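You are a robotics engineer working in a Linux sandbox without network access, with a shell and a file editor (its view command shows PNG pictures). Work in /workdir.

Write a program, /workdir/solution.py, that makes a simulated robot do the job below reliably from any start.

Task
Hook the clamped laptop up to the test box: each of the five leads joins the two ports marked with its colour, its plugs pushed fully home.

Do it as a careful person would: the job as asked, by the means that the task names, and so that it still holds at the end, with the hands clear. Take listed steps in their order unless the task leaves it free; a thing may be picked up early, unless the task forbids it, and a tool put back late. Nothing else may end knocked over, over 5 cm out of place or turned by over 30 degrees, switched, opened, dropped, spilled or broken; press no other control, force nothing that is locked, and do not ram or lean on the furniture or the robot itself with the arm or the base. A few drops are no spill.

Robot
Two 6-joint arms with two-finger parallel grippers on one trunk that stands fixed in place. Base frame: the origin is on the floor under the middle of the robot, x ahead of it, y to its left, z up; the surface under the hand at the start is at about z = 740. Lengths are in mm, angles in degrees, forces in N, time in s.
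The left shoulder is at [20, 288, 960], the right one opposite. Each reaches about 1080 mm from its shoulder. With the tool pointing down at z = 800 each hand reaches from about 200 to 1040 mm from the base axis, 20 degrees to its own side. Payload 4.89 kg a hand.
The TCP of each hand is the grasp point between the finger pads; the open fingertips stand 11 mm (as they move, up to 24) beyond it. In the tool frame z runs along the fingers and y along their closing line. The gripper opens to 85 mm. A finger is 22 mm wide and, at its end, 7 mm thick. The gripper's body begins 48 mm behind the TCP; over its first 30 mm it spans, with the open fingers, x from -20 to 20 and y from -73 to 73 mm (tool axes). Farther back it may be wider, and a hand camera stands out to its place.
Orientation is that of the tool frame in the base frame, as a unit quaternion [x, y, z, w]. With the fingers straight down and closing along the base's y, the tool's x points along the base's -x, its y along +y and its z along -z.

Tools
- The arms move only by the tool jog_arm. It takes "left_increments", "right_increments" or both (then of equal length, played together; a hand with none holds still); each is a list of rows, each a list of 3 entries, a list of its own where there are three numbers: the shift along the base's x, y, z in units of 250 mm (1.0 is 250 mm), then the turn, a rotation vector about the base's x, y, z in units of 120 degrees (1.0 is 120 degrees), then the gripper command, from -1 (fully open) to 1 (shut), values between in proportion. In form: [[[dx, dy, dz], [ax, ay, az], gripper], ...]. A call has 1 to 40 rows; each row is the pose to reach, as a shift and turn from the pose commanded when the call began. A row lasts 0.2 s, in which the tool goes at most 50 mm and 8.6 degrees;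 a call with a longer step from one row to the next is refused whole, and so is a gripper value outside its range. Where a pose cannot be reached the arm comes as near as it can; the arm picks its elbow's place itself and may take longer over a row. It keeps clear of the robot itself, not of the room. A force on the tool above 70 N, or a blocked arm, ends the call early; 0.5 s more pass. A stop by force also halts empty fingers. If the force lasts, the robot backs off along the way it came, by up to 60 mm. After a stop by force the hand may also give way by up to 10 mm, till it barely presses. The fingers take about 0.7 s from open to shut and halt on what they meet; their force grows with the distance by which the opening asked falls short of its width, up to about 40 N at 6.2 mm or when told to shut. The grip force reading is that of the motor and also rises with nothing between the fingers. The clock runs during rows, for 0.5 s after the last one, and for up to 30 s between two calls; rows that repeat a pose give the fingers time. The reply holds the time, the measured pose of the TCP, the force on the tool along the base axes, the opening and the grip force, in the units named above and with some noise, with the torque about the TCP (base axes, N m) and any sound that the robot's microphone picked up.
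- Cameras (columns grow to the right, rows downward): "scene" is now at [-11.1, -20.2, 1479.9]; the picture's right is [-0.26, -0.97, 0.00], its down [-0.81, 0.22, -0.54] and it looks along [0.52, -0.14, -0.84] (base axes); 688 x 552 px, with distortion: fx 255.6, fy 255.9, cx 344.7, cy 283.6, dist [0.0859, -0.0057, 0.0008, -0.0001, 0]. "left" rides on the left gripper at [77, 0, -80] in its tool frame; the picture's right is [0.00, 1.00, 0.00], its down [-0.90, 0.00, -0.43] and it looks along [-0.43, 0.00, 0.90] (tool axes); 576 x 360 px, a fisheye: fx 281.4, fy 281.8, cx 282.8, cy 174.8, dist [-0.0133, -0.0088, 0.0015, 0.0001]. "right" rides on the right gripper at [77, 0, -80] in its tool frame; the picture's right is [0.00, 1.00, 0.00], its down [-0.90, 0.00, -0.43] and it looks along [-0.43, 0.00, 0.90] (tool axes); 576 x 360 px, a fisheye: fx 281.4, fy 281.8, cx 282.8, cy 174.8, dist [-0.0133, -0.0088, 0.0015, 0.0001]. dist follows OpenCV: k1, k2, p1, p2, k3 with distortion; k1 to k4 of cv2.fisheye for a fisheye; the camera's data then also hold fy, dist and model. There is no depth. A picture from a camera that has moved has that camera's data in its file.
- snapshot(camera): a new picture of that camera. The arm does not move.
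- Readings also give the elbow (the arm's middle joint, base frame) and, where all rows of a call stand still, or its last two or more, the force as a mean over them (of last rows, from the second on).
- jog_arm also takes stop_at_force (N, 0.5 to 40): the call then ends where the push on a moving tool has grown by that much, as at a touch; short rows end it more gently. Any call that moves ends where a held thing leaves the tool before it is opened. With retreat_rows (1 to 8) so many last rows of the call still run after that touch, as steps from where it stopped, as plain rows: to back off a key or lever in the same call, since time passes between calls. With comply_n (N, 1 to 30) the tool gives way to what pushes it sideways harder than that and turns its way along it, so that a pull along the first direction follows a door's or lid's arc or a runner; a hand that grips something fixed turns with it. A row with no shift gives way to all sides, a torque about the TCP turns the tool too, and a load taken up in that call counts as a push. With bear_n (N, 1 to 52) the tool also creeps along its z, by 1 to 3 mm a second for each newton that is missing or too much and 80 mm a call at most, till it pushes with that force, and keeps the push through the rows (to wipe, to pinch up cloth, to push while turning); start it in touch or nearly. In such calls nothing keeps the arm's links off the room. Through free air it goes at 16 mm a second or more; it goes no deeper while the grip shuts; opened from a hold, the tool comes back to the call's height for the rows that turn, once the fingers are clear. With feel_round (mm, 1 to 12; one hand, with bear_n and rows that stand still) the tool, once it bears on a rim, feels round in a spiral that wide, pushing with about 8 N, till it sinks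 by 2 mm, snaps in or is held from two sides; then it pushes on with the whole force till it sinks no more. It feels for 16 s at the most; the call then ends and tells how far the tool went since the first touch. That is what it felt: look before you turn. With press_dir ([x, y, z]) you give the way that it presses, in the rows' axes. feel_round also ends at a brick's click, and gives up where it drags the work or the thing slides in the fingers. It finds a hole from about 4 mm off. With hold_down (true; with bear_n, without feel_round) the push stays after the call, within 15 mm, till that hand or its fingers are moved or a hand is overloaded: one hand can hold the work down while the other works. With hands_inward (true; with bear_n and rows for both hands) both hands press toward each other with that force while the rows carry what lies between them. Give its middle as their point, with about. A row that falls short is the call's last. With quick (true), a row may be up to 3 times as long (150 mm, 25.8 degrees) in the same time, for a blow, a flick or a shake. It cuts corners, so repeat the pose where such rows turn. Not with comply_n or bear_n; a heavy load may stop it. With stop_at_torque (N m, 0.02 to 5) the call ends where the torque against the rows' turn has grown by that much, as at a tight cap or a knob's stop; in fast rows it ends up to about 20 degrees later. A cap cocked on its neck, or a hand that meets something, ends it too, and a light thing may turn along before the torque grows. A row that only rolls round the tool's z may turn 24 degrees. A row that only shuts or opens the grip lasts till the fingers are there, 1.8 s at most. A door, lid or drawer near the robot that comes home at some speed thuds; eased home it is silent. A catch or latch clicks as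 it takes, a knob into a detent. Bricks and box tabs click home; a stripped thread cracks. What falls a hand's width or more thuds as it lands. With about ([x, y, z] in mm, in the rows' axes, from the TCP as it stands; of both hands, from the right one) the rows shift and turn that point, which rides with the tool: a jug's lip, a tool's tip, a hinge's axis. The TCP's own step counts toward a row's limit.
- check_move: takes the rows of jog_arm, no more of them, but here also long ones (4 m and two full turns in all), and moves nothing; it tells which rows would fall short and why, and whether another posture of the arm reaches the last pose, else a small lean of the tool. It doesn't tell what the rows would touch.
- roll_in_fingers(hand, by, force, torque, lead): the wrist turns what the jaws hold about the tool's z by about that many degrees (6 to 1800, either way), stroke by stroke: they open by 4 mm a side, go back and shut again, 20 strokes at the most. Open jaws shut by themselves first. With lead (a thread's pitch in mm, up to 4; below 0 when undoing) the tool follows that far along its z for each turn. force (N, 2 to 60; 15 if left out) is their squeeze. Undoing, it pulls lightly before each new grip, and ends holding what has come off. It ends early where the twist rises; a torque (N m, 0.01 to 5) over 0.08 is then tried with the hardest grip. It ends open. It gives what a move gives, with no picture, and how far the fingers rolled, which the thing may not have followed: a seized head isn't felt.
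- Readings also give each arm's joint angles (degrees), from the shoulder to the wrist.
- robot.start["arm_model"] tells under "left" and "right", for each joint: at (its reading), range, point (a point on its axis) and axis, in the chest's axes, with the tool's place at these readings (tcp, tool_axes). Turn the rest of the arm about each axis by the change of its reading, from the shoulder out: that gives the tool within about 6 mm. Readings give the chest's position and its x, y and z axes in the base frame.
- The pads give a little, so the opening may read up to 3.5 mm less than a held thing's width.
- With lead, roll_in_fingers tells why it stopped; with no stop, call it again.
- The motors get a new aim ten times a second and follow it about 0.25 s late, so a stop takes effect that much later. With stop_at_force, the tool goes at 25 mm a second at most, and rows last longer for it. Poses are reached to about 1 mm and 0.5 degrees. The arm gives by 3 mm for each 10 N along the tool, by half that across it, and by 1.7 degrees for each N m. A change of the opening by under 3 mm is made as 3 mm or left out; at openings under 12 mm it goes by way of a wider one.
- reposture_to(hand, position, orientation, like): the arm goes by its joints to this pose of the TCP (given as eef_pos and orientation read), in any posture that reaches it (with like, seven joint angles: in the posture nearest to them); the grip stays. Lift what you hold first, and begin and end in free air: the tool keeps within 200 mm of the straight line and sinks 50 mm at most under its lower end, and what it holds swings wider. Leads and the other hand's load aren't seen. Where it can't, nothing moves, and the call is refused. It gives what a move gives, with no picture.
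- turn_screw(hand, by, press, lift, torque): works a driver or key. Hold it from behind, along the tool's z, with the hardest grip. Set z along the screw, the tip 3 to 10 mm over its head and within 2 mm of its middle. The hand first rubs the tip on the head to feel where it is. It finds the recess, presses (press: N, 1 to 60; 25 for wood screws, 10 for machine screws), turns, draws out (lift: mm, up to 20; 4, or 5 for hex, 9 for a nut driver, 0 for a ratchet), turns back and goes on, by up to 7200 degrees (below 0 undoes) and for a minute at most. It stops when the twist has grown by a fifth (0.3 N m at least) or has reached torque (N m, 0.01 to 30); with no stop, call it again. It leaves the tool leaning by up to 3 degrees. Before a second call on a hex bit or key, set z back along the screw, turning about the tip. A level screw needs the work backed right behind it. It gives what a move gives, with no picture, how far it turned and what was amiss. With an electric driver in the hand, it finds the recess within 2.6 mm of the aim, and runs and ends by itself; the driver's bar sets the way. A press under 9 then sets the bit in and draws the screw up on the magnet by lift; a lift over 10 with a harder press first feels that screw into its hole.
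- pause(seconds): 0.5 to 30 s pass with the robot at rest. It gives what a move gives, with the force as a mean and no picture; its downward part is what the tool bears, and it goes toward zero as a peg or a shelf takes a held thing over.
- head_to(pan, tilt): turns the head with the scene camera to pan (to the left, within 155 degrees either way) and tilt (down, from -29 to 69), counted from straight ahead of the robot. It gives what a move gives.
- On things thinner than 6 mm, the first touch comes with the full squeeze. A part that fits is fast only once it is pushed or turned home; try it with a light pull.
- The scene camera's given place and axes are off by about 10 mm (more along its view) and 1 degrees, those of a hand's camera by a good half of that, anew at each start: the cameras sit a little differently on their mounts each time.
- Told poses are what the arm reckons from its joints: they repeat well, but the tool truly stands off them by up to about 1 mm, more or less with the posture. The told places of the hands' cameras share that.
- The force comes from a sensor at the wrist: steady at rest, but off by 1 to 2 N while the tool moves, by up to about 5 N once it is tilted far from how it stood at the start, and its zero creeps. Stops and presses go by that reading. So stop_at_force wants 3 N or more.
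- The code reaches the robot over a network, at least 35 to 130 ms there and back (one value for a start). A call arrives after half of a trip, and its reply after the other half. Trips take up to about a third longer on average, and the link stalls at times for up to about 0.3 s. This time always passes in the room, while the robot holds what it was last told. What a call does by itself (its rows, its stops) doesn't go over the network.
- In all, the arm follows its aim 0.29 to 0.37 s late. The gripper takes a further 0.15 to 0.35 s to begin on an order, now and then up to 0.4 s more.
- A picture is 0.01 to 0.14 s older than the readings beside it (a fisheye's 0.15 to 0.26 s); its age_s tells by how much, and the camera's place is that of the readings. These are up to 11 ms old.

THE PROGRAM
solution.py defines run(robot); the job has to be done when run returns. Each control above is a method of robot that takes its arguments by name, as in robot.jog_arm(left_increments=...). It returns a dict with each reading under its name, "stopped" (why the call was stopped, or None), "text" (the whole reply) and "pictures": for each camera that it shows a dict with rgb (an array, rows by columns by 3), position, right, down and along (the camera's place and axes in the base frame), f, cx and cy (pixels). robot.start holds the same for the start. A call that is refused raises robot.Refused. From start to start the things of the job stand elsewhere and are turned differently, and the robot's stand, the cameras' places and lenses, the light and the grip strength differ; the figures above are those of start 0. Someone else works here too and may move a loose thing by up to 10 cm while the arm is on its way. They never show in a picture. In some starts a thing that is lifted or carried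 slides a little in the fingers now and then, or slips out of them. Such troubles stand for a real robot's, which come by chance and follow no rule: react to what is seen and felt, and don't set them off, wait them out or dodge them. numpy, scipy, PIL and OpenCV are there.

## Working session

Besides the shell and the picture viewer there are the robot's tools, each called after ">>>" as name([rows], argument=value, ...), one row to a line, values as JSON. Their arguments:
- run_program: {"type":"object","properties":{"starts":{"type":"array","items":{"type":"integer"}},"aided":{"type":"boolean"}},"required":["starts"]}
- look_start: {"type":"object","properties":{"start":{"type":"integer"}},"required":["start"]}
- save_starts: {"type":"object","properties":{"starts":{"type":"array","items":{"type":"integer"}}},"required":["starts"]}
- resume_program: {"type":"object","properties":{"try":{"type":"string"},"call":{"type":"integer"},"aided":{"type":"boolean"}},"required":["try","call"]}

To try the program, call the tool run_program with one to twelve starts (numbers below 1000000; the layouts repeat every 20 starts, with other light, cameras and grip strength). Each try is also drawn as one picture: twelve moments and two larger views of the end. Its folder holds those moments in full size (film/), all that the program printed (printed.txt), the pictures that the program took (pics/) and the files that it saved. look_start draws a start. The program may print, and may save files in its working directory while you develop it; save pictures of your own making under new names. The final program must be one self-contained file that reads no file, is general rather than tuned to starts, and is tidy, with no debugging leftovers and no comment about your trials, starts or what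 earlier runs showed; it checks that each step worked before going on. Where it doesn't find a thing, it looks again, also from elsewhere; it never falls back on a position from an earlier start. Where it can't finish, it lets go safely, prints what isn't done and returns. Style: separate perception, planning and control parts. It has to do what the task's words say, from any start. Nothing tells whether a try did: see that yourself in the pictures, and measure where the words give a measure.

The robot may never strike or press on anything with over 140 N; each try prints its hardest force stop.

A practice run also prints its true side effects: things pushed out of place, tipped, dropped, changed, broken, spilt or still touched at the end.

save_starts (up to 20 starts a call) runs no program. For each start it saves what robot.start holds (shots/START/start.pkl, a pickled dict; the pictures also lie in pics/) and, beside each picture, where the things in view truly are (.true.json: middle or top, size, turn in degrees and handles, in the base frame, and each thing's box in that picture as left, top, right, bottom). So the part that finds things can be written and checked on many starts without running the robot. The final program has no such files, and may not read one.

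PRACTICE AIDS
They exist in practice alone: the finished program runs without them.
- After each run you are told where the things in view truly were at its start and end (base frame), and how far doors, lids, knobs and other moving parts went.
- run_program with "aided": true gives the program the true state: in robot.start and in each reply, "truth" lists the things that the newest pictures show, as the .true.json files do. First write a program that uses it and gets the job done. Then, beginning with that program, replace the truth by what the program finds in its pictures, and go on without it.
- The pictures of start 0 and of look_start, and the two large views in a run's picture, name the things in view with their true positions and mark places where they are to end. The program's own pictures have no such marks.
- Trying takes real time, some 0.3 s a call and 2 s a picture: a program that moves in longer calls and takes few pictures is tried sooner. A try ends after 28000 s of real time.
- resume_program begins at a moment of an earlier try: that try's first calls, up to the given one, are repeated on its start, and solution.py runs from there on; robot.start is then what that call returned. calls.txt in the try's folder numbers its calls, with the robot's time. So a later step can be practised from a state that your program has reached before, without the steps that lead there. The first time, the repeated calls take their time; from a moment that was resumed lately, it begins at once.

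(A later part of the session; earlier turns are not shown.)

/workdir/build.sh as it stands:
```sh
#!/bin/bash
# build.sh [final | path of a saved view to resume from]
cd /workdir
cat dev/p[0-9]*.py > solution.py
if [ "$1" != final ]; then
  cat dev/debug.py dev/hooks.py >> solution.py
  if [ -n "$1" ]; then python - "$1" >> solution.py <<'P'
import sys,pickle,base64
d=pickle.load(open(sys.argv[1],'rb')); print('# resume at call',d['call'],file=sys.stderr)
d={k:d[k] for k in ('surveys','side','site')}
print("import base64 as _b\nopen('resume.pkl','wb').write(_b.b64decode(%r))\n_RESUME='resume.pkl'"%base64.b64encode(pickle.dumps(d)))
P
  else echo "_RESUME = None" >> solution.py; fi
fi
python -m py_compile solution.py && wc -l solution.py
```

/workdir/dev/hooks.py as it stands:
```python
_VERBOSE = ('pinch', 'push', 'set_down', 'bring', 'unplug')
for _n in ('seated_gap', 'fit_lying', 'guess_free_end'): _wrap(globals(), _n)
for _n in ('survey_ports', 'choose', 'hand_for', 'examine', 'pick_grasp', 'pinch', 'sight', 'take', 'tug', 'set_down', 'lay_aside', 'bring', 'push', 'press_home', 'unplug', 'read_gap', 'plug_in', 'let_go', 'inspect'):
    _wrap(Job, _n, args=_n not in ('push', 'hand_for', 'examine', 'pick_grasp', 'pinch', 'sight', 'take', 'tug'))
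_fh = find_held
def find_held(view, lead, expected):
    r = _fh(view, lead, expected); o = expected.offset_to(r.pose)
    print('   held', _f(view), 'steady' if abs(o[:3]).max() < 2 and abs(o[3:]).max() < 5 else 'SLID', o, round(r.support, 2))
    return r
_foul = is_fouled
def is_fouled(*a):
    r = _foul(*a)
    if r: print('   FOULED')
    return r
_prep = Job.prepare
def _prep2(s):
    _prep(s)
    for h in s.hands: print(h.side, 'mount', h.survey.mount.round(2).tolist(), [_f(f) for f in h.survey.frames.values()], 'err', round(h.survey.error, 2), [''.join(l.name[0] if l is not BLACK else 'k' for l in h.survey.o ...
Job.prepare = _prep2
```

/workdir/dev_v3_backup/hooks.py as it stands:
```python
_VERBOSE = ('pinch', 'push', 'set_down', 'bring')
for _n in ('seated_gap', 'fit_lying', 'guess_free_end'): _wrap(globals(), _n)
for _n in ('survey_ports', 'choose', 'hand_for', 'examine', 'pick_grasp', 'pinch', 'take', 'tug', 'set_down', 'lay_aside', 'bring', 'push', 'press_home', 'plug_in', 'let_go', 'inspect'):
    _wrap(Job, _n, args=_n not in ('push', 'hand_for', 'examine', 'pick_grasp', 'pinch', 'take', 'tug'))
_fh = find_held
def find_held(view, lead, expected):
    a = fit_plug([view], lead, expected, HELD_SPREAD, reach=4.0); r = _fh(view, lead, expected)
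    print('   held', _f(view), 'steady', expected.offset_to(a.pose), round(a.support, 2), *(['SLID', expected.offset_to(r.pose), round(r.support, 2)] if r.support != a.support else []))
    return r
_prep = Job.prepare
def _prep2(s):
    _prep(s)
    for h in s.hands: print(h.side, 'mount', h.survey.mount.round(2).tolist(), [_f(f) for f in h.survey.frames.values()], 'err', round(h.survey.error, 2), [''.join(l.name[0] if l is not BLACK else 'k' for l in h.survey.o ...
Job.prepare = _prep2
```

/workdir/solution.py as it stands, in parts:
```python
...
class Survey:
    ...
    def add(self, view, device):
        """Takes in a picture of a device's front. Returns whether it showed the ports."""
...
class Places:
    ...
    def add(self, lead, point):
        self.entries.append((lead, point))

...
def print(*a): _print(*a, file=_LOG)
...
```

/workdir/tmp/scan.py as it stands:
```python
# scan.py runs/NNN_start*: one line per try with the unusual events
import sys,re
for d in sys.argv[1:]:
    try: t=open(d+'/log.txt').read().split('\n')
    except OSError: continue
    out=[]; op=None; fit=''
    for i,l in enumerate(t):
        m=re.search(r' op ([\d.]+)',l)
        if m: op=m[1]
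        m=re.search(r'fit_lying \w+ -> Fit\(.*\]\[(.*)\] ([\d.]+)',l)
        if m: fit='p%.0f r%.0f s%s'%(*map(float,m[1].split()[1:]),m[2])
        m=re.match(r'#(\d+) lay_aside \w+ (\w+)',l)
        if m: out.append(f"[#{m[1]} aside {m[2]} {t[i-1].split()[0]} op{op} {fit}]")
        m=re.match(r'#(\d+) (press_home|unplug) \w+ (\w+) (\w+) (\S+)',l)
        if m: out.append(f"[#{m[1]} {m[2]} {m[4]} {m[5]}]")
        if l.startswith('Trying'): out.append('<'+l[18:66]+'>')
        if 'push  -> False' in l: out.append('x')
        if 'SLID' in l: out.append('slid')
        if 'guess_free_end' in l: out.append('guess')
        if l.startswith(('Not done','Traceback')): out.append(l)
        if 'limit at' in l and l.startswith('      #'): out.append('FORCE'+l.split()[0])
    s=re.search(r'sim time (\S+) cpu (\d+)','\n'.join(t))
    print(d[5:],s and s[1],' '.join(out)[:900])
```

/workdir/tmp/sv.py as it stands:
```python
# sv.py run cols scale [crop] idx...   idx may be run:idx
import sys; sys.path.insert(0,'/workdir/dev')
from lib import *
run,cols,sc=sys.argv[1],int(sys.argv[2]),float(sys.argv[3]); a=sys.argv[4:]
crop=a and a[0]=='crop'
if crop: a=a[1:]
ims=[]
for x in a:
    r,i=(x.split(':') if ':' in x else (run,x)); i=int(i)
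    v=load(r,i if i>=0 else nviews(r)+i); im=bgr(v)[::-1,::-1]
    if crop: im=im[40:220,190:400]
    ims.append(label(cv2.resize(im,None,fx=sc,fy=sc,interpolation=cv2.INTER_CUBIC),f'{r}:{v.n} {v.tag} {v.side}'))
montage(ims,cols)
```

```bash
cd /workdir; sed -n 205,262p runs/019_start30/log.txt | cut -c1-220
```

```text
      #223 to [ 525.3 -250.   872. ] at [ 501.7 -192.7  870.8] F [ 1.3  5.6 -2. ] M [0.02, -0.15, -0.08] op 20.0 40.4 STOP
      #224 to [ 495.3 -179.1  871. ] at [ 493.5 -179.8  872.2] F [ 0.1  1.7 -1.3] M [-0.09, -0.12, -0.04] op 20.0 40.5 
#224 lay_aside right blue [-20.8  -0.   25. ][180.  -12.1 180. ]
#225 set_down right [ 467.2 -209.4  765.3][-154.4   12.1 -180. ] 70.00
      #226 to [ 495.3 -179.1  871. ] at [ 493.6 -179.8  872. ] F [ 0.   1.7 -1.1] M [-0.05, -0.11, -0.03] op 20.0 41.0 
      #227 to [ 467.2 -209.4  835.3] at [ 486.1 -187.9  860.8] F [ 1.9  4.4 -2.4] M [0.04, -0.16, -0.07] op 20.0 40.4 STOP
      #228 to [ 494.5 -179.8  870.2] at [ 493.7 -181.4  870.3] F [ 0.   1.6 -0.4] M [-0.11, -0.1, -0.04] op 20.0 40.1 
      #229 to [ 494.5 -179.8  766.8] at [ 493.8 -180.5  769.7] F [-0.7  1.2  1.6] M [-0.04, -0.13, -0.03] op 20.0 40.8 STOP
      #230 to [ 493.8 -180.5  769.7] at [ 493.6 -181.5  769.2] F [-0.3  0.7  0.5] M [-0.05, -0.04, -0.01] op 30.0 0.0 
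      #231 to [ 489.2 -182.7  819.2] at [ 489.  -183.2  818.8] F [-1.1  1.6 -0.5] M [-0.2, -0.2, -0.06] op 29.5 0.1 
      #233 to [ 489.2 -182.7  900. ] at [ 489.2 -183.2  899.6] F [ 0.2  1.4 -0.9] M [-0.13, -0.03, -0.03] op 29.5 0.0 
#233 choose 
      ranks v42 yellow (484,76,-98) 0.85=72 (510,62,-63) 0.76=71
      ranks v42 blue (509,-166,16) 0.87=65 (415,-89,85) 0.87=67
      ranks v42 green (444,47,-90) 0.99=79 (397,47,-91) 0.96=73
   choose  -> Move(blue [ 508.6 -165.7  745.2][16.1 -0.  -0.1] box 64.57 True)
   hand_for  -> right
   examine  -> [v43, Move(blue [ 510.  -164.3  745.5][15.3  1.5  0.6] box 64.57 True)]
   pick_grasp  -> Grasp([ 482.7 -171.8  764.6][-164.7   13.   180. ] 34.00 24.00 6.48 None)
   fit_lying blue -> Fit([ 509.3 -163.6  753.6][16.7 -3.6 12.5] 0.93)
   sight  -> [ 509.3 -163.6  753.6][16.7 -3.6 12.5]
      #244 to [ 480.8 -172.2  769.6] at [ 481.1 -171.9  769.2] F [-1.2  0.9 -0.8] M [-0.08, -0.25, -0.05] op 34.5 0.1 
      #245 to [ 480.8 -172.2  769.6] at [ 481.1 -172.   769.3] F [-0.7  0.7 -0.4] M [-0.07, -0.17, -0.04] op 20.8 40.2 
   pinch  -> True
   take  -> [-23.2   0.   24. ][-180.   -14.4 -167.8]
#245 bring right box blue [-23.2   0.   24. ][-180.   -14.4 -167.8]
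      #246 to [ 480.8 -172.2  772.6] at [ 480.7 -172.1  772.4] F [-0.4  0.8 -1.2] M [-0.08, -0.15, -0.04] op 20.8 41.2 
      #247 to [ 459.7 -178.5  772.6] at [ 461.1 -178.5  773. ] F [3.2 3.2 1.4] M [-0.05, -0.14, -0.02] op 20.8 41.1 
      #248 to [ 459.7 -178.5  781.6] at [ 460.  -178.8  781.3] F [1.  1.6 0.3] M [0.03, -0.19, -0.03] op 20.8 40.6 
      #249 to [ 459.7 -178.5  869. ] at [ 460.9 -177.3  861.2] F [ 3.5  4.2 -1.5] M [0.02, -0.13, -0.02] op 20.8 40.7 STOP
      #250 to [ 460.7 -177.5  846.2] at [ 459.4 -178.8  846.9] F [1.  3.1 0. ] M [-0.14, -0.04, -0.08] op 20.8 41.3 
#250 lay_aside right blue [-23.2   0.   24. ][-180.   -14.4 -167.8]
#251 set_down right [ 454.6 -208.   769.1][-160.    14.1 -167.4] 70.00
      #252 to [ 460.7 -177.5  846.2] at [ 459.6 -178.6  846.7] F [0.7 2.7 0.1] M [-0.14, -0.03, -0.06] op 20.8 40.6 
      #253 to [ 454.6 -208.   839.1] at [ 459.9 -181.1  845.7] F [ 1.4  3.7 -1.8] M [0.02, -0.17, -0.06] op 20.8 40.8 STOP
      #254 to [ 460.7 -177.5  846.2] at [ 460.1 -177.8  846.6] F [-0.5  1.5 -1.3] M [-0.01, -0.26, -0.04] op 20.8 40.9 
      #255 to [ 460.7 -177.5  770.6] at [ 460.9 -178.   771.8] F [1.7 2.2 1.3] M [0.04, -0.25, 0.02] op 20.8 41.0 
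      #256 to [ 460.7 -177.5  770.6] at [ 459.8 -177.9  770.9] F [0.7 1.5 1.1] M [-0.1, -0.02, -0.03] op 31.2 0.3 
      #257 to [ 453.2 -179.2  819.4] at [ 452.4 -180.4  819.3] F [-0.1  1.4 -1.2] M [-0.12, -0.15, -0.05] op 31.2 0.1 
      #259 ['heard: thud']
      #259 to [ 453.2 -179.2  900. ] at [ 452.3 -180.   899.7] F [ 0.2  1.  -0.9] M [-0.1, -0.08, -0.05] op 31.2 0.0 
#259 choose 
      ranks v45 yellow (483,75,-96) 0.82=72 (509,61,-67) 0.78=71
      ranks v45 blue (467,-108,72) 0.97=69 (416,-100,72) 0.93=74
      ranks v45 green (444,47,-90) 0.98=79 (397,47,-90) 0.94=72
   choose  -> Move(blue [ 467.3 -108.1  745.2][72.1 -0.1  0.4] box 68.68 True)
   hand_for  -> right
   examine  -> [v46, Move(blue [ 467.7 -106.2  745.1][72.4 -0.4 -0.2] box 68.68 True)]
   pick_grasp  -> Grasp([ 461.6 -125.3  764.9][-107.6   13.  -180. ] 30.00 15.50 2.64 None)
   fit_lying blue -> Fit([ 467.9 -106.1  745.5][72.4 -1.5 -1.6] 0.96)
   sight  -> [ 467.9 -106.1  745.5][72.4 -1.5 -1.6]
      #270 to [ 461.7 -125.6  762.4] at [ 461.9 -125.7  765.5] F [0.7 0.5 0. ] M [-0.02, 0.05, 0.05] op 30.5 0.1 STOP
      #271 to [ 461.9 -125.7  765.5] at [ 461.9 -125.9  766.2] F [-0.5  0.6  1.1] M [-0.15, -0.04, -0.04] op 20.0 40.7 
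   pinch  -> True
   take  -> [-15.    0.   25.2][180.  -12.7 180. ]
#271 bring right box blue [-15.    0.   25.2][180.  -12.7 180. ]
      #272 to [ 461.9 -125.7  768.5] at [ 461.8 -125.9  767.9] F [ 0.6  1.8 -0.6] M [-0.23, 0.07, 0.01] op 20.0 40.9 
      #273 to [ 455.2 -146.7  768.5] at [ 455.2 -146.7  768.3] F [ 0.3  1.1 -0.6] M [-0.03, -0.03, 0.01] op 20.0 40.7 
```

```bash
cd /workdir; python tmp/sv.py runs/019_start30 2 1.3 39 42 43 45
```

```text
(no output)
```

View /workdir/tmp/a.png

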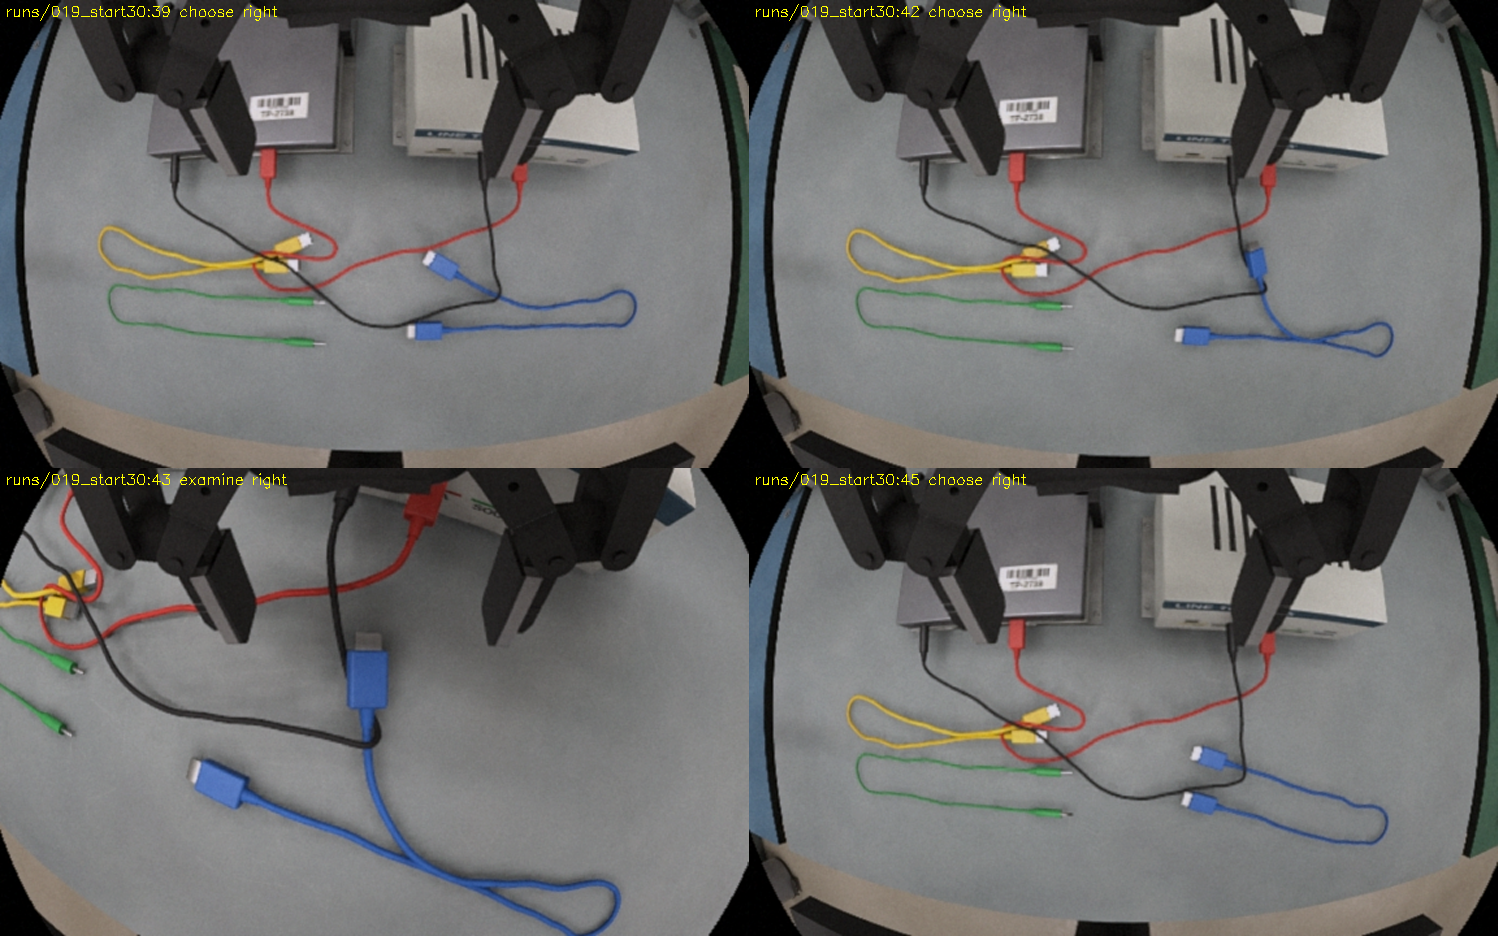

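```bash
cd /workdir; cp -r dev dev_v6_backup; ./build.sh final; python -m pyflakes solution.py 2>&1 | head; awk 'length>120{print FILENAME": "FNR": "length}' solution.py; grep -n -i -E "open\(|pickle|truth|debug|trial|start [0-9]|earlier" solution.py; python - <<'P'
import ast,re
src=open('/workdir/solution.py').read(); t=ast.parse(src)
names=set()
for n in ast.walk(t):
    if isinstance(n,(ast.FunctionDef,ast.ClassDef)): names.add(n.name)
    if isinstance(n,ast.Assign):
        for x in n.targets:
            for y in ast.walk(x):
                if isinstance(y,ast.Name): names.add(y.id)
                if isinstance(y,ast.Attribute): names.add(y.attr)
    if isinstance(n,(ast.Import,ast.ImportFrom)):
        for a in n.names: names.add((a.asname or a.name).split('.')[-1])
    if isinstance(n,ast.AnnAssign): names.add(n.target.id)
print('used once:',[k for k in sorted(names) if len(re.findall(r'\b'+k+r'\b',src))<2])
for n in ast.walk(t):
    if isinstance(n,ast.FunctionDef):
        used={y.id for y in ast.walk(n) if isinstance(y,ast.Name) and isinstance(y.ctx,ast.Load)}
        un=[a.arg for a in n.args.args if a.arg not in used and a.arg!='self']
        st={y.id for y in ast.walk(n) if isinstance(y,ast.Name) and isinstance(y.ctx,ast.Store)}-used-{'_'}
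        if un or st: print(n.name,'unused args',un,'unused locals',st)
P
grep -n -B3 "^# ---- \|^# =====\|^class Job" solution.py | grep -v "^--" | head -70
```

```text
1881 solution.py
python3.13: No module named pyflakes
used once: ['__matmul__', 'ix_']
close_viewpoints unused args ['lead'] unused locals set()
19-from scipy.spatial.transform import Rotation
20-from scipy.special import erf
21-
22:# =============================================================================
23-# Geometry and the shapes of the things
24:# =============================================================================
276-    return Block(port, ((-lead.length - 25, 0), (-half[0], half[0]), (-half[1] - 2, half[1])))
277-
278-
279:# =============================================================================
280-# Perception
281:# =============================================================================
403-    return score, row, col
404-
405-
406:# ---- The devices and their ports --------------------------------------------
591-    return distances[dark[0]] if len(dark) else distances[-1]
592-
593-
594:# ---- Plugs -------------------------------------------------------------------
795-            best = fit if fit.support > best.support + 0.04 else best
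796-    return best
797-
798:# ---- The table with its leads ------------------------------------------------
945-    return lead.sunk - port.local(best.pose.p)[0] if best.support > 0.45 else None
946-
947-
948:# =============================================================================
949-# Planning
950:# =============================================================================
1252-            insertion_pose(lead, port, held, -14.0)]
1253-
1254-
1255:# =============================================================================
1256-# Control
1257:# =============================================================================
1393-        return View(picture, self.survey.mount, self.pose, self.opening)
1394-
1395-
1396:class Job:
```

```bash
cd /workdir; grep -h -o "err [0-9.]*" runs/01[5-9]_start*/log.txt | sort | uniq -c | sort -k3 -n | tr '\n' ';'; echo; cat tmp/sub.py; python - <<'P'
import ast,re
src=open('/workdir/solution.py').read(); t=ast.parse(src)
st={n.attr for n in ast.walk(t) if isinstance(n,ast.Attribute) and isinstance(n.ctx,ast.Store)}
ld={n.attr for n in ast.walk(t) if isinstance(n,ast.Attribute) and isinstance(n.ctx,ast.Load)}
print('stored, never read:',st-ld)
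fl={n.target.id for n in ast.walk(t) if isinstance(n,ast.AnnAssign)}
print('fields never read:',fl-ld)
P
grep -n "close_viewpoints" -r dev tmp/*.py | cut -c1-120; python tmp/scan.py runs/019_start2[237] runs/019_start30
```

```text
      2 err 0.07;      2 err 0.08;      3 err 0.09;      5 err 0.1;      5 err 0.11;      2 err 0.12;      2 err 0.13;      1 err 0.15;      2 err 0.16;
def sub(p,pairs):
    s=open(p).read()
    for a,b in pairs:
        assert s.count(a)==1,(p,a,s.count(a))
        s=s.replace(a,b)
    open(p,'w').write(s)
def between(p,a,b):
    s=open(p).read(); i=s.index(a); return s[i:s.index(b,i)]
def s1(p,a,b): sub(p,[(a,b)])
stored, never read: {'error'}
fields never read: set()
dev/p4_plan.py:19:def close_viewpoints(site, lead, pose):
dev/p6_job.py:143:            view = self.look_from(hand, close_viewpoints(self.site, lead, pose)[2 * misses % 8:])
019_start22 1154.0 slid x slid <black plug is not where it was seen> [#481 aside blue #481 op20.0 p-0 r-0 s0.96] slid x x x x x x x x x [#557 aside blue plug_in op20.5 p1 r0 s0.97]
019_start23 983.5 guess guess guess <black plug is not where it was seen> guess guess guess <black plug is not where it was seen> guess <fingers missed the black lead> guess <black plug does not lie as it seemed to> guess
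019_start27 1709.3 <fingers missed the green lead> [#357 press_home green 4.88] [#372 unplug green 4.07] [#375 aside green #375 op9.6 p0 r1 s0.88] <fingers did not close on the green plug> slid guess <fingers did not close on the red plug> guess <red plug does not lie as it seemed to> guess guess <fingers did not close on the red plug> guess <red plug does not lie as it seemed to> guess <red plug does not lie as it seemed to> guess <red plug does not lie as it seemed to> guess <red plug does not lie as it seemed to> guess <red plug is not where it was seen> guess <red plug does not lie as it seemed to> guess
019_start30 1410.8 [#198 aside blue #198 op20.0 p1 r0 s0.84] [#224 aside blue #224 op20.0 p1 r-1 s0.96] [#250 aside blue #250 op20.8 p-4 r12 s0.93] [#277 aside blue #277 op20.0 p-2 r-2 s0.96] <fingers missed the yellow lead> <fingers missed the green lead> <fingers did not close on the yellow plug> <fingers did not close on the yellow plug> <fingers did not close on the yellow plug> <fingers did not close on the yellow plug> <fingers did not close on the yellow plug> [#789 press_home black 0.82]
```

```bash
cd /workdir; grep -v -E "^      #|^      check" runs/019_start30/log.txt | awk '/missed the yellow/{f=1} f' | grep -v -E "hand_for|^#[0-9]+ (choose|let_go)" | sed -n 1,110p | cut -c1-170
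```

```text
Trying again: the fingers missed the yellow lead
      ranks v50 yellow (482,75,-91) 0.86=72 (507,62,-68) 0.76=71
      ranks v50 blue (414,-102,76) 0.95=73 (476,-139,61) 0.94=69
      ranks v50 green (444,47,-90) 0.99=79 (396,47,-90) 0.99=73
   choose  -> Move(blue [ 476.1 -139.   745.2][61.3  0.  -0.2] box 69.45 True)
   examine  -> [v51, Move(blue [ 476.7 -137.6  745. ][61.1 -0.4 -0.5] box 69.45 True)]
   pick_grasp  -> Grasp([ 449.9 -186.6  763.7][-118.9    0.  -180. ] 21.00 55.80 18.79 [ 12.2 -68.9   0. ])
   pinch  -> True
#315 set_down right [ 462.1 -255.6  763.7][-118.6   -0.3 -179.8] 20.00
#322 inspect 
   seated_gap v52 red -> 0.20
   seated_gap v52 black -> 0.87
#325 read_gap right box black
   seated_gap v53 black -> 0.34
   read_gap  -> 0.34
   seated_gap v54 red -> 0.27
   seated_gap v54 black -> 0.74
   inspect  -> False
      ranks v55 yellow (481,76,-92) 0.84=72 (507,62,-68) 0.73=71
      ranks v55 blue (413,-115,76) 0.92=69 (489,-207,65) 0.91=66
      ranks v55 green (396,47,-90) 0.96=73 (444,47,-90) 0.95=79
   choose  -> Move(blue [ 489.2 -207.2  745.3][65.3 -0.  -0.1] box 66.04 True)
   examine  -> [v56, Move(blue [ 489.3 -205.2  745.1][65.1 -0.4 -0. ] box 66.04 True)]
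   pick_grasp  -> Grasp([ 480.9 -223.3  764.6][-114.9   13.  -180. ] 34.00 15.50 1.71 None)
   fit_lying blue -> Fit([ 489.5 -205.1  745.2][65.1  0.1 -0.2] 0.97)
   sight  -> [ 489.5 -205.1  745.2][65.1  0.1 -0.2]
   pinch  -> True
   take  -> [-15.3  -0.   24.6][180.  -12.4 180. ]
#346 bring right box blue [-15.3  -0.   24.6][180.  -12.4 180. ]
   held v58 steady [ 0.2  0.2  0.1 -0.6  0.2  0.2] 0.84
   bring  -> [-15.5   0.2  24.6][179.8 -12.6 179.4]
#355 plug_in right box blue [-15.5   0.2  24.6][179.8 -12.6 179.4]
   push  -> True
   seated_gap v59 blue -> -0.44
   plug_in  -> True
      ranks v60 yellow (483,76,-97) 0.81=72 (509,61,-65) 0.77=71
      ranks v60 blue (413,-120,69) 0.93=51
      ranks v60 green (397,47,-90) 0.97=72 (444,47,-91) 0.97=79
   choose  -> Move(blue [ 413.1 -119.7  745.2][69.1 -0.   0.7] laptop 51.33 True)
   examine  -> [v61, Move(blue [ 414.6 -117.7  745.1][67.6 -0.1 -0.3] laptop 51.33 True)]
   pick_grasp  -> Grasp([ 403.7 -144.2  765.3][-112.4   13.  -180. ] 24.60 24.00 22.75 None)
   fit_lying blue -> Fit([ 414.7 -117.7  745.6][67.8  0.6 -0.4] 0.96)
   sight  -> [ 414.7 -117.7  745.6][67.8  0.6 -0.4]
   pinch  -> True
   take  -> [-23.2   0.   25.9][180.  -12.8 180. ]
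#378 bring right laptop blue [-23.2   0.   25.9][180.  -12.8 180. ]
   held v63 steady [ 0.1  0.1  0.2  0.1 -1.7 -0.3] 0.68
   bring  -> [-23.4   0.1  25.7][-179.7  -11.1 -180. ]
#387 plug_in right laptop blue [-23.4   0.1  25.7][-179.7  -11.1 -180. ]
   push  -> True
   seated_gap v64 blue -> -0.14
   plug_in  -> True
      ranks v65 yellow (508,60,-71) 0.72=72 (487,98,-79) 0.57=103
      ranks v65 green (397,47,-90) 0.97=72 (444,46,-91) 0.95=79
   choose  -> Move(green [397.   47.  744.7][-89.8   0.   -0. ] box 72.49 True)
   examine  -> [v66, Move(green [397.3  45.9 744.5][-90.5  -0.4   0. ] box 72.49 True)]
   pick_grasp  -> Grasp([397.5  66.3 765.4][ 89.5  13.  180. ] 23.40 15.50 1.71 None)
   fit_lying green -> Fit([397.2  45.8 745. ][-90.5  -1.1   7.1] 0.99)
   sight  -> [397.2  45.8 745. ][-90.5  -1.1   7.1]
   pinch  -> True
   take  -> [-14.3  -0.   25.5][180.  -12.6 180. ]
#412 bring left box green [-14.3  -0.   25.5][180.  -12.6 180. ]
   held v68 steady [ 0.5  0.   0.3 -0.   0.4 -0.1] 0.85
   bring  -> [-14.8   0.   25.3][-179.9  -13.   180. ]
#421 plug_in left box green [-14.8   0.   25.3][-179.9  -13.   180. ]
   push  -> True
   seated_gap v69 green -> -0.06
   plug_in  -> True
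      ranks v70 yellow (507,62,-71) 0.68=82 (481,76,-93) 0.61=97
      ranks v70 green (445,46,-99) 0.84=53
      ranks v71 yellow (510,59,-67) 0.64=89 (481,74,-99) 0.62=93
      ranks v72 yellow (509,68,-61) 0.62=93 (477,190,94) 0.62=87
      ranks v73 yellow (505,60,-70) 0.74=72 (477,203,91) 0.51=109
   choose  -> Move(green [445.1  46.2 744.7][-99.1  -0.    0. ] laptop 53.45 True)
   examine  -> [v74, Move(green [445.8  45.1 744.6][-100.4    0.1   -0. ] laptop 53.45 True)]
   pick_grasp  -> Grasp([448.6 106.1 763.8][ 112.6    0.  -180. ] 13.60 62.00 96.42 [-89.3  32.5   0. ])
   pinch  -> False
Trying again: the fingers missed the green lead
      ranks v75 yellow (481,85,-103) 0.62=97 (478,196,88) 0.52=108
      ranks v75 green (451,48,-91) 0.91=53
      ranks v76 yellow (483,73,-95) 0.65=88 (510,60,-67) 0.61=94
      ranks v77 yellow (478,188,96) 0.64=84 (486,104,-89) 0.54=112
      ranks v78 yellow (506,62,-70) 0.75=71 (477,204,88) 0.50=111
   choose  -> Move(green [450.9  48.  744.7][-90.7  -0.    0. ] laptop 52.96 True)
   examine  -> [v79, Move(green [451.9  46.4 744.7][-91.9   0.3   0. ] laptop 52.96 True)]
   pick_grasp  -> Grasp([447.2 107.5 763.8][ 115.1    0.  -180. ] 13.60 62.00 74.37 [-89.3  32.5   0. ])
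   pinch  -> True
#480 set_down left [357.9 140.  763.8][ 115.     0.1 -179.9] 20.00
      ranks v80 yellow (481,84,-103) 0.63=92 (510,63,-43) 0.54=109
      ranks v80 green (381,86,-71) 0.93=55
      ranks v81 yellow (482,73,-96) 0.68=82 (510,60,-67) 0.63=92
      ranks v82 yellow (508,67,-66) 0.68=82 (478,188,95) 0.66=79
      ranks v83 yellow (505,62,-69) 0.77=72 (477,203,90) 0.50=110
   choose  -> Move(green [380.6  85.5 744.7][-70.8   0.   -0. ] laptop 54.98 True)
   examine  -> [v84, Move(green [383.2  83.8 744.5][-70.   -0.4  -0. ] laptop 54.98 True)]
   pick_grasp  -> Grasp([376.3 102.9 765.4][110.  13. 180.] 23.40 15.50 1.71 None)
   fit_lying green -> Fit([383.2  83.7 745.3][-70.   -0.8   9. ] 1.00)
   sight  -> [383.2  83.7 745.3][-70.   -0.8   9. ]
   pinch  -> True
   take  -> [-15.4   0.   25.3][180.  -12.7 180. ]
#508 bring left laptop green [-15.4   0.   25.3][180.  -12.7 180. ]
   held v86 steady [0.2 0.2 0.2 0.  0.1 0.1] 0.91
   bring  -> [-15.7   0.2  25.2][ 179.9  -12.8 -180. ]
#517 plug_in left laptop green [-15.7   0.2  25.2][ 179.9  -12.8 -180. ]
   push  -> True
   seated_gap v87 green -> -0.10
   plug_in  -> True
      ranks v88 yellow (487,102,-76) 0.64=90 (510,63,-43) 0.54=109
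      ranks v89 yellow (510,60,-67) 0.62=94 (480,189,98) 0.55=99
      ranks v90 yellow (508,67,-67) 0.66=86 (478,188,95) 0.65=81
```

```bash
cd /workdir; awk '/ranks v90/{f=1} f' runs/019_start30/log.txt | grep -E "choose  ->|examine|pick_grasp|fit_lying|pinch|Trying|take|set_down|plug_in |      #.* op " | awk '!/      #/ || (prev ~ /sight|fit_lying|pick_grasp/) || (p2 ~ /fit_lying|pick_grasp/) {print} {p2=prev; prev=$0}' | sed -n 1,95p | cut -c1-160
```

```text
   choose  -> Move(yellow [505.4  61.3 746.2][-69.7   0.2   0.1] box 71.52 True)
   examine  -> [v92, Move(yellow [508.9  58.4 746.1][-70.1  -0.    0.4] box 71.52 True)]
   pick_grasp  -> Grasp([482.5 147.7 763.6][ 94.9   0.  180. ] 21.40 93.60 26.22 [-91.9  77.1   0. ])
      #549 to [482.5 147.7 761.1] at [482.6 147.7 764.3] F [-0.2 -1.   0.1] M [0.12, -0.01, 0.01] op 21.2 0.0 STOP
      #550 to [482.6 147.7 764.3] at [482.5 147.7 764.4] F [-0.1 -1.  -0.1] M [0.13, -0.02, 0.02] op 4.0 40.5 
   pinch  -> True
#550 set_down left [390.6 224.9 763.6][  95.1    0.1 -179.9] 20.00
   choose  -> Move(yellow [369.7 139.2 746.2][-97.5  -0.1  -0.3] box 86.23 True)
   examine  -> [v94, Move(yellow [372.4 135.5 746.3][-99.5   0.7  -0.1] box 86.23 True)]
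   pick_grasp  -> Grasp([391.2 227.2 763.6][ 83.5   0.  180. ] 21.40 93.60 25.93 [72.8 61.1  0. ])
      #568 to [391.2 227.2 761.1] at [391.6 226.9 764.1] F [-0.1 -0.6 -0.1] M [0.04, -0.02, 0.03] op 21.5 0.0 STOP
      #569 to [391.6 226.9 764.1] at [391.6 226.9 764.2] F [-0.2 -0.6  0.3] M [0.08, -0.03, 0.03] op 4.0 41.0 
   pinch  -> True
#569 set_down left [464.  288.2 763.6][ 83.4   0.  180. ] 20.00
   choose  -> Move(yellow [437.2 204.9 746.2][-107.5    0.1   -0.2] box 77.32 True)
   examine  -> [v96, Move(yellow [439.9 199.2 746.3][-105.8    0.3    0.4] box 77.32 True)]
   pick_grasp  -> Grasp([464.9 289.3 763.6][ 83.2   0.  180. ] 21.40 93.60 26.97 [-72.8  61.1   0. ])
      #587 to [464.9 289.3 761.1] at [465.3 289.2 764.1] F [-0.1 -0.5  0.1] M [0.05, -0.01, 0.02] op 21.5 0.1 STOP
      #588 to [465.3 289.2 764.1] at [465.3 289.2 764.2] F [-0.4 -0.7  0. ] M [0.05, -0.03, 0.04] op 4.0 40.3 
   pinch  -> True
#588 set_down left [392.2 350.4 763.6][  83.2   -0.2 -180. ] 20.00
   choose  -> Move(yellow [363.9 266.1 746.2][-102.4   -0.1   -0.1] box 86.88 True)
   examine  -> [v98, Move(yellow [367.5 260.1 746.3][-103.4    0.7    0.5] box 86.88 True)]
   pick_grasp  -> Grasp([393.1 350.1 763.6][ 76.6   0.  180. ] 21.40 93.60 30.57 [120.   0.   0.])
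      #606 to [393.1 350.1 761.1] at [393.3 349.8 764.1] F [ 0.1 -0.7  0.2] M [0.11, -0.03, 0.04] op 21.5 0.0 STOP
      #607 to [393.3 349.8 764.1] at [393.2 349.7 764.2] F [-0.4 -0.7  0.3] M [0.08, -0.07, 0.05] op 4.0 41.5 
   pinch  -> True
#607 set_down left [513.1 350.1 763.6][ 76.7  -0.1 179.9] 20.00
   choose  -> Move(yellow [476.2 270.9 746.2][-112.6    0.1   -0.1] box 74.42 True)
   examine  -> [v100, Move(yellow [479.2 265.4 746.3][-110.     0.3    0.4] box 74.42 True)]
   pick_grasp  -> Grasp([511.3 353.3 763.6][ 79.   0. 180.] 21.40 93.60 34.87 [-72.8  61.1   0. ])
      #625 to [511.3 353.3 761.1] at [511.2 353.3 764.1] F [ 0.2 -0.5  0.9] M [0.05, 0.01, 0.03] op 22.0 0.1 STOP
      #626 to [511.2 353.3 764.1] at [511.1 353.2 764.2] F [-0.2 -0.6  0.3] M [0.09, -0.05, 0.04] op 4.5 40.9 
   pinch  -> True
#626 set_down left [438.5 414.4 763.6][ 79.   -0.  179.8] 20.00
   choose  -> Move(yellow [439.3 336.  746.2][-84.1   0.    0.4] laptop 79.71 True)
   examine  -> [v102, Move(yellow [442.9 332.3 746.3][-84.4   0.4   0.2] laptop 79.71 True)]
   pick_grasp  -> Grasp([439.1 352.3 767. ][ 94.5  12.9 174.9] 19.60 15.50 80.89 None)
   fit_lying yellow -> Fit([442.8 332.3 746.6][-84.2   1.    0.4] 0.97)
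      #644 to [439.  352.1 765.1] at [439.8 352.7 773. ] F [0.9 0.2 1.8] M [-0.02, 0.03, 0.03] op 19.2 0.1 STOP
   pinch  -> False
Trying again: the fingers did not close on the yellow plug
   choose  -> Move(yellow [407.1 332.7 746.2][-107.     0.    -0.2] box 77.80 True)
   examine  -> [v107, Move(yellow [408.3 325.9 746.3][-109.6    0.6    0.2] box 77.80 True)]
   pick_grasp  -> Grasp([415.  344.6 765.5][  70.4   13.  -180. ] 22.00 15.50 4.12 None)
   fit_lying yellow -> Fit([408.1 326.1 746.2][-109.3    4.2    0.1] 0.92)
      #665 to [414.3 343.8 764. ] at [414.8 344.  771.9] F [ 0.4 -0.1  1.3] M [0.07, 0.05, -0.01] op 22.0 0.1 STOP
   pinch  -> False
Trying again: the fingers did not close on the yellow plug
   choose  -> Move(yellow [439.7 335.8 746.1][-84.6  -0.1   0.3] laptop 79.49 True)
   examine  -> [v110, Move(yellow [443.6 331.5 746.3][-86.    0.5   0.4] laptop 79.49 True)]
   pick_grasp  -> Grasp([442.2 351.4 765.6][  94.   13. -180.] 19.60 15.50 24.68 None)
   fit_lying yellow -> Fit([443.5 331.5 746.1][-85.9   1.5   0.6] 0.98)
      #678 to [442.1 351.1 763.3] at [442.5 351.4 771.6] F [ 0.5 -0.1  0.7] M [0.13, 0.05, -0.01] op 19.5 0.0 STOP
   pinch  -> False
Trying again: the fingers did not close on the yellow plug
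   choose  -> Move(yellow [402.3 334.  746.2][-107.6   -0.1   -0.1] box 73.11 True)
   examine  -> [v113, Move(yellow [405.1 326.8 746.2][-112.9    0.6   -1.1] box 73.11 True)]
   pick_grasp  -> Grasp([412.8 345.1 765. ][ 67.1  13.  180. ] 29.00 15.50 2.13 None)
   fit_lying yellow -> Fit([405.1 327.  746.2][-112.5    4.2   -0.2] 0.97)
      #691 to [412.2 344.2 763.7] at [412.7 343.8 771.5] F [-0.7 -0.8  2.4] M [0.06, -0.05, 0.01] op 29.2 0.2 STOP
   pinch  -> False
Trying again: the fingers did not close on the yellow plug
   choose  -> Move(yellow [443.2 333.8 746.1][-84.3  -0.    0. ] laptop 71.55 True)
   examine  -> [v116, Move(yellow [444.8 331.4 746.2][-85.5   0.3   0.2] laptop 71.55 True)]
   pick_grasp  -> Grasp([443.2 351.2 765.3][ 94.5  13.  180. ] 25.00 15.50 2.40 None)
   fit_lying yellow -> Fit([444.6 331.4 746.2][-85.5   1.2  -0.5] 0.97)
      #707 to [443.1 350.9 763.1] at [443.2 351.3 771.5] F [-0.6  0.4  1. ] M [0.02, -0.09, 0.02] op 25.2 0.1 STOP
   pinch  -> False
Trying again: the fingers did not close on the yellow plug
   choose  -> Move(yellow [399.8 334.8 746.2][-113.1    0.     0. ] box 72.75 True)
   examine  -> [v119, Move(yellow [402.8 327.7 746.3][-115.2    0.7    0.3] box 72.75 True)]
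   pick_grasp  -> Grasp([411.2 345.6 765. ][ 64.8  13.  180. ] 29.00 15.50 1.71 None)
   fit_lying yellow -> Fit([402.7 327.9 746. ][-114.9    4.    -0.3] 0.97)
      #723 to [410.6 344.8 763.3] at [410.4 344.3 768.4] F [ 0.  -0.5 -0.2] M [0.09, -0.02, 0.0] op 28.8 0.0 STOP
      #724 to [410.4 344.3 768.4] at [410.2 344.1 768.6] F [-0.  -0.6  0.1] M [0.1, -0.03, 0.01] op 15.2 40.9 
   pinch  -> True
   take  -> [-13.9   0.   25.2][180.  -13.4 180. ]
#734 plug_in left box yellow [-14.1   0.4  25.1][ 179.2  -12.9 -179.9]
   plug_in  -> True
   choose  -> Move(yellow [331.2 317.5 746.1][151.3   0.1  -0.2] laptop 59.25 True)
   examine  -> [v124, Move(yellow [334.2 314.6 746. ][152.9  -0.4  -0.2] laptop 59.25 True)]
   pick_grasp  -> Grasp([351.9 305.6 765. ][-27.1  13.  180. ] 29.00 15.50 1.71 None)
   fit_lying yellow -> Fit([334.1 314.6 745.8][153.    0.5  -0.1] 0.97)
      #760 to [351.5 305.7 762.6] at [351.8 305.9 765.4] F [0.2 1.3 1.5] M [-0.2, 0.03, 0.03] op 28.8 0.1 STOP
      #761 to [351.8 305.9 765.4] at [351.9 305.8 766.1] F [0.3 1.1 1.8] M [-0.15, 0.04, 0.01] op 14.8 41.1 
   pinch  -> True
   take  -> [-15.1   0.   24.1][180.  -12.9 180. ]
#770 plug_in right laptop yellow [-15.6   0.4  23.9][179.6 -13.1 179.7]
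   plug_in  -> True
```

```bash
cd /workdir; python tmp/sv.py runs/019_start30 2 1.3 113 114 116 117; sed -n '689,692p' runs/019_start30/calls.txt | cut -c1-250; grep -E "#(644|665|678|691|707|723) " runs/019_start30/log.txt | cut -c1-250
```

```text
689 1177.3 s jog_arm
690 1177.4 s snapshot
691 1180.8 s jog_arm
692 1180.9 s check_move
      #644 to [439.  352.1 765.1] at [439.8 352.7 773. ] F [0.9 0.2 1.8] M [-0.02, 0.03, 0.03] op 19.2 0.1 STOP
#644 let_go left
      #665 to [414.3 343.8 764. ] at [414.8 344.  771.9] F [ 0.4 -0.1  1.3] M [0.07, 0.05, -0.01] op 22.0 0.1 STOP
#665 let_go left
      #678 to [442.1 351.1 763.3] at [442.5 351.4 771.6] F [ 0.5 -0.1  0.7] M [0.13, 0.05, -0.01] op 19.5 0.0 STOP
#678 let_go left
      #691 to [412.2 344.2 763.7] at [412.7 343.8 771.5] F [-0.7 -0.8  2.4] M [0.06, -0.05, 0.01] op 29.2 0.2 STOP
#691 let_go left
      #707 to [443.1 350.9 763.1] at [443.2 351.3 771.5] F [-0.6  0.4  1. ] M [0.02, -0.09, 0.02] op 25.2 0.1 STOP
#707 let_go left
      #723 to [410.6 344.8 763.3] at [410.4 344.3 768.4] F [ 0.  -0.5 -0.2] M [0.09, -0.02, 0.0] op 28.8 0.0 STOP
```

View /workdir/tmp/a.png

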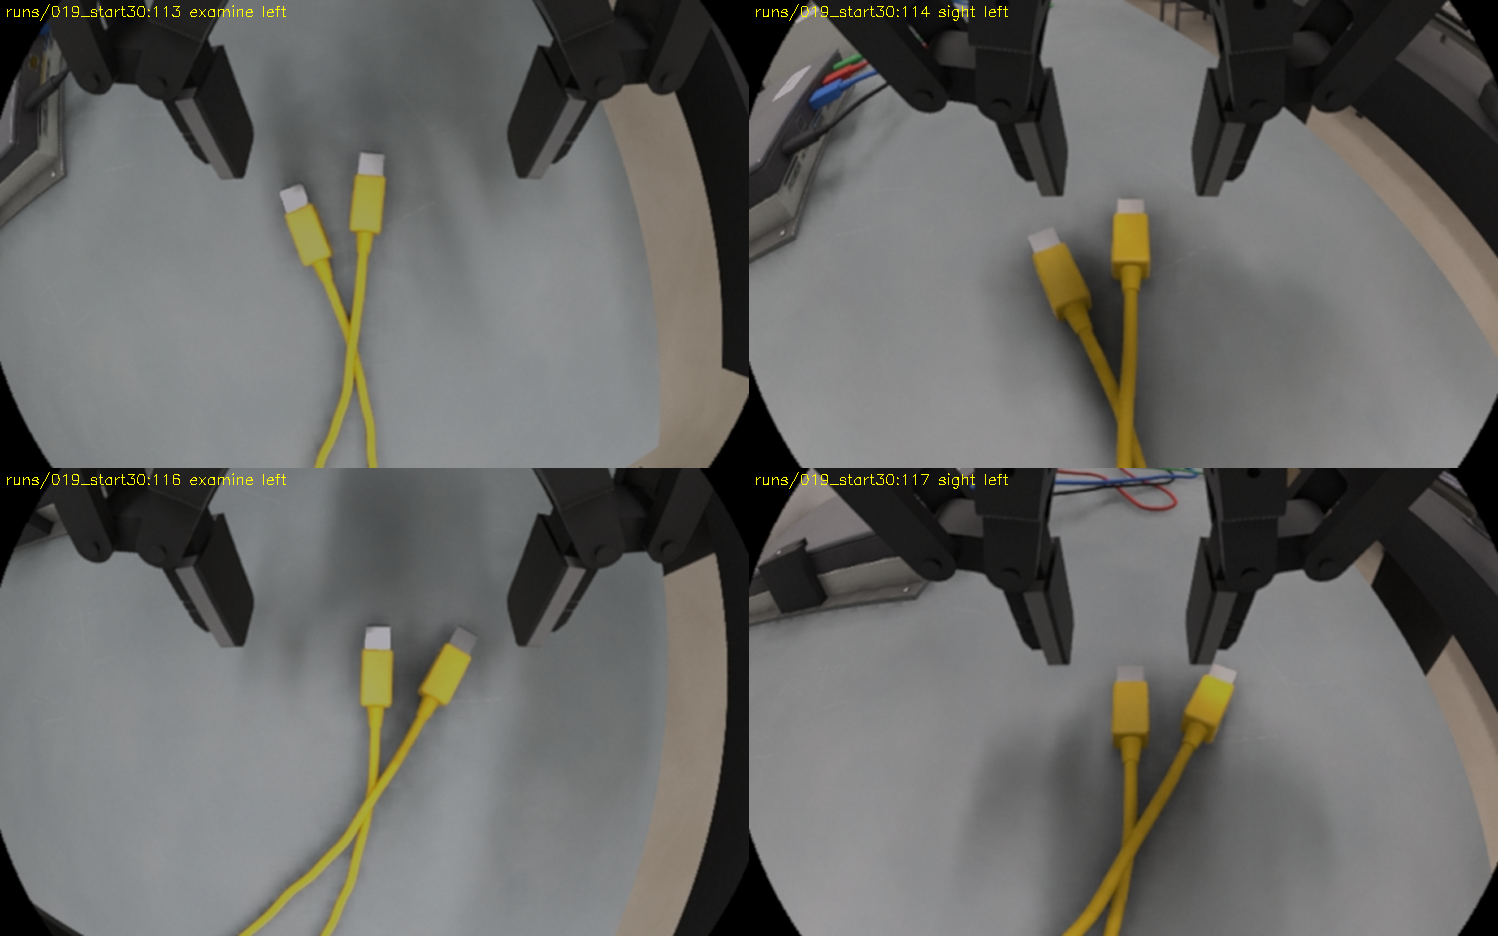

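```bash
cd /workdir; awk '/guess_free_end/{f=1} f' runs/019_start27/log.txt | grep -E "choose  ->|examine|pick_grasp|fit_lying|pinch|Trying|take|set_down|plug_in " | sed -n 1,90p | cut -c1-150
```

```text
   choose  -> Move(red [271.6  76.8 743.8][-173.7    0.     0. ] box 70.00 False)
   examine  -> [v101, Move(red [271.6  76.8 743.8][-173.7    0.     0. ] box 70.00 False)]
   pick_grasp  -> Grasp([319.   80.6 763.3][ -2.7   0.  180. ] 20.20 47.60 14.52 [70.  0.  0.])
   pinch  -> True
#648 set_down left [389.   80.6 763.3][ -2.6  -0.  179.9] 20.00
   choose  -> Move(red [264.8  52.7 743.7][-148.8    0.1    0.2] box 80.76 True)
   examine  -> [v105, Move(red [260.7  77.9 743.7][176.1  -0.5   0.1] box 80.76 True)]
   pick_grasp  -> Grasp([281.   76.5 764.5][ -3.9  13.  180. ] 30.00 15.50 1.71 None)
   fit_lying red -> Fit([260.3  77.8 742.5][176.9  -2.3 -10.7] 0.49)
   pinch  -> False
Trying again: the fingers did not close on the red plug
   choose  -> Move(red [274.1  61.7 743.8][-158.7    0.     0. ] box 70.00 False)
   examine  -> [v111, Move(red [278.6  75.8 743.7][173.3  -0.1   0. ] box 70.00 True)]
   pick_grasp  -> Grasp([298.9  73.5 765.2][ -6.7  13.  180. ] 20.60 15.50 131.24 None)
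   fit_lying red -> Fit([278.6  78.2 748.6][175.5   1.9  77.1] 0.24)
Trying again: the red plug does not lie as it seemed to
   choose  -> Move(red [272.8  66.  743.8][-161.7    0.     0. ] box 70.00 False)
   examine  -> [v117, Move(red [272.8  66.  743.8][-161.7    0.     0. ] box 70.00 False)]
   pick_grasp  -> Grasp([341.   76.1 763.3][  9.3   0.  180. ] 20.20 71.60 35.23 [ 72.8 -61.1   0. ])
   pinch  -> True
#729 set_down right [413.8  15.  763.3][   9.5    0.1 -180. ] 20.00
   choose  -> Move(red [272.1  38.1 743.7][-143.     0.1    0.2] box 93.21 True)
   examine  -> [v122, Move(red [264.   61.9 743.6][177.6  -0.5   0.4] box 93.21 True)]
   pick_grasp  -> Grasp([284.4  61.1 764.5][ -2.4  13.  180. ] 30.00 15.50 1.71 None)
   fit_lying red -> Fit([264.2  61.5 744.7][179.3  -3.3  57.3] 0.53)
   pinch  -> False
Trying again: the fingers did not close on the red plug
   choose  -> Move(red [272.9  48.  743.8][-155.7    0.     0. ] box 70.00 False)
   examine  -> [v128, Move(red [264.   57.7 743.7][-171.8   -0.4   -0. ] box 70.00 True)]
   pick_grasp  -> Grasp([284.1  60.6 764.5][  8.2  13.  180. ] 30.00 15.50 1.71 None)
   fit_lying red -> Fit([264.3  58.8 745. ][-173.1   -2.5   56.3] 0.41)
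Trying again: the red plug does not lie as it seemed to
   choose  -> Move(red [269.   33.1 743.7][-144.1    0.     0.2] box 98.00 True)
   examine  -> [v136, Move(red [264.6  57.7 743.8][-175.6   -0.1    0.3] box 98.00 True)]
   pick_grasp  -> Grasp([284.9  59.2 764.5][  4.4  13.  180. ] 30.00 15.50 1.71 None)
   fit_lying red -> Fit([265.   58.4 746.3][-173.4   -0.2   58.4] 0.39)
Trying again: the red plug does not lie as it seemed to
   choose  -> Move(red [266.3  35.9 743.9][-144.2   -0.1    0.3] box 116.77 True)
   examine  -> [v142, Move(red [264.2  59.5 743.6][-178.7   -0.4    0.4] box 116.77 True)]
   pick_grasp  -> Grasp([284.5  59.9 764.5][  1.3  13.  180. ] 30.00 15.50 1.71 None)
   fit_lying red -> Fit([264.6  59.  746. ][-174.2   -0.1   60.4] 0.44)
Trying again: the red plug does not lie as it seemed to
   choose  -> Move(red [268.9  33.2 743.7][-144.3   -0.     0.2] box 101.52 True)
   examine  -> [v148, Move(red [264.4  60.1 743.8][-179.4   -0.5    0.4] box 101.52 True)]
   pick_grasp  -> Grasp([284.7  60.3 764.5][  0.6  13.  180. ] 30.00 15.50 1.71 None)
   fit_lying red -> Fit([264.6  59.2 746.1][-177.5   -4.5  -63.7] 0.43)
Trying again: the red plug does not lie as it seemed to
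   choose  -> Move(red [549.9  40.7 747.6][-12.5   0.6  91.1] box 94.00 True)
Trying again: the red plug is not where it was seen
   choose  -> Move(red [277.3  61.7 743.7][-179.7   -0.1    0.4] box 117.83 True)
   examine  -> [v159, Move(red [282.4  59.5 743.6][-175.4   -0.2    0.6] box 117.83 True)]
   pick_grasp  -> Grasp([302.7  61.1 764.8][  4.6  13.  180. ] 26.00 15.50 28.40 None)
   fit_lying red -> Fit([284.   60.8 744.7][-173.8   -1.    56.6] 0.33)
Trying again: the red plug does not lie as it seemed to
   choose  -> Move(red [269.1  33.1 743.7][-144.1    0.     0.2] box 95.76 True)
   examine  -> [v165, Move(red [264.5  58.3 743.7][-176.5   -0.3    0.3] box 95.76 True)]
   pick_grasp  -> Grasp([319.8  63.8 763.3][  6.5   0.  180. ] 20.20 55.60 17.37 [72.8 61.1  0. ])
   pinch  -> True
#955 set_down left [392.5 124.9 763.3][  6.7   0.  180. ] 20.00
   choose  -> Move(red [320.1 113.8 743.7][-174.3   -0.1    0.2] box 66.84 True)
   examine  -> [v169, Move(red [323.3 111.8 743.9][-171.8    0.2   -0. ] box 66.84 True)]
   pick_grasp  -> Grasp([343.3 114.7 764.5][  8.2  13.  180. ] 30.00 15.50 1.71 None)
   fit_lying red -> Fit([323.4 111.7 743.9][-171.7    0.1   -0.1] 1.00)
   pinch  -> True
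   take  -> [-14.7  -0.   26.4][180.  -13.3 180. ]
#994 plug_in left box red [-15.1   0.   26.3][-179.9  -13.3 -180. ]
   plug_in  -> True
```

```bash
cd /workdir; python tmp/sv.py runs/019_start27 3 0.9 97 101 105 106 122 123 165 166 169; grep -h -o "edge [0-9.]*" runs/019_start27/log.txt | head -1
```

```text
edge 364.0
```

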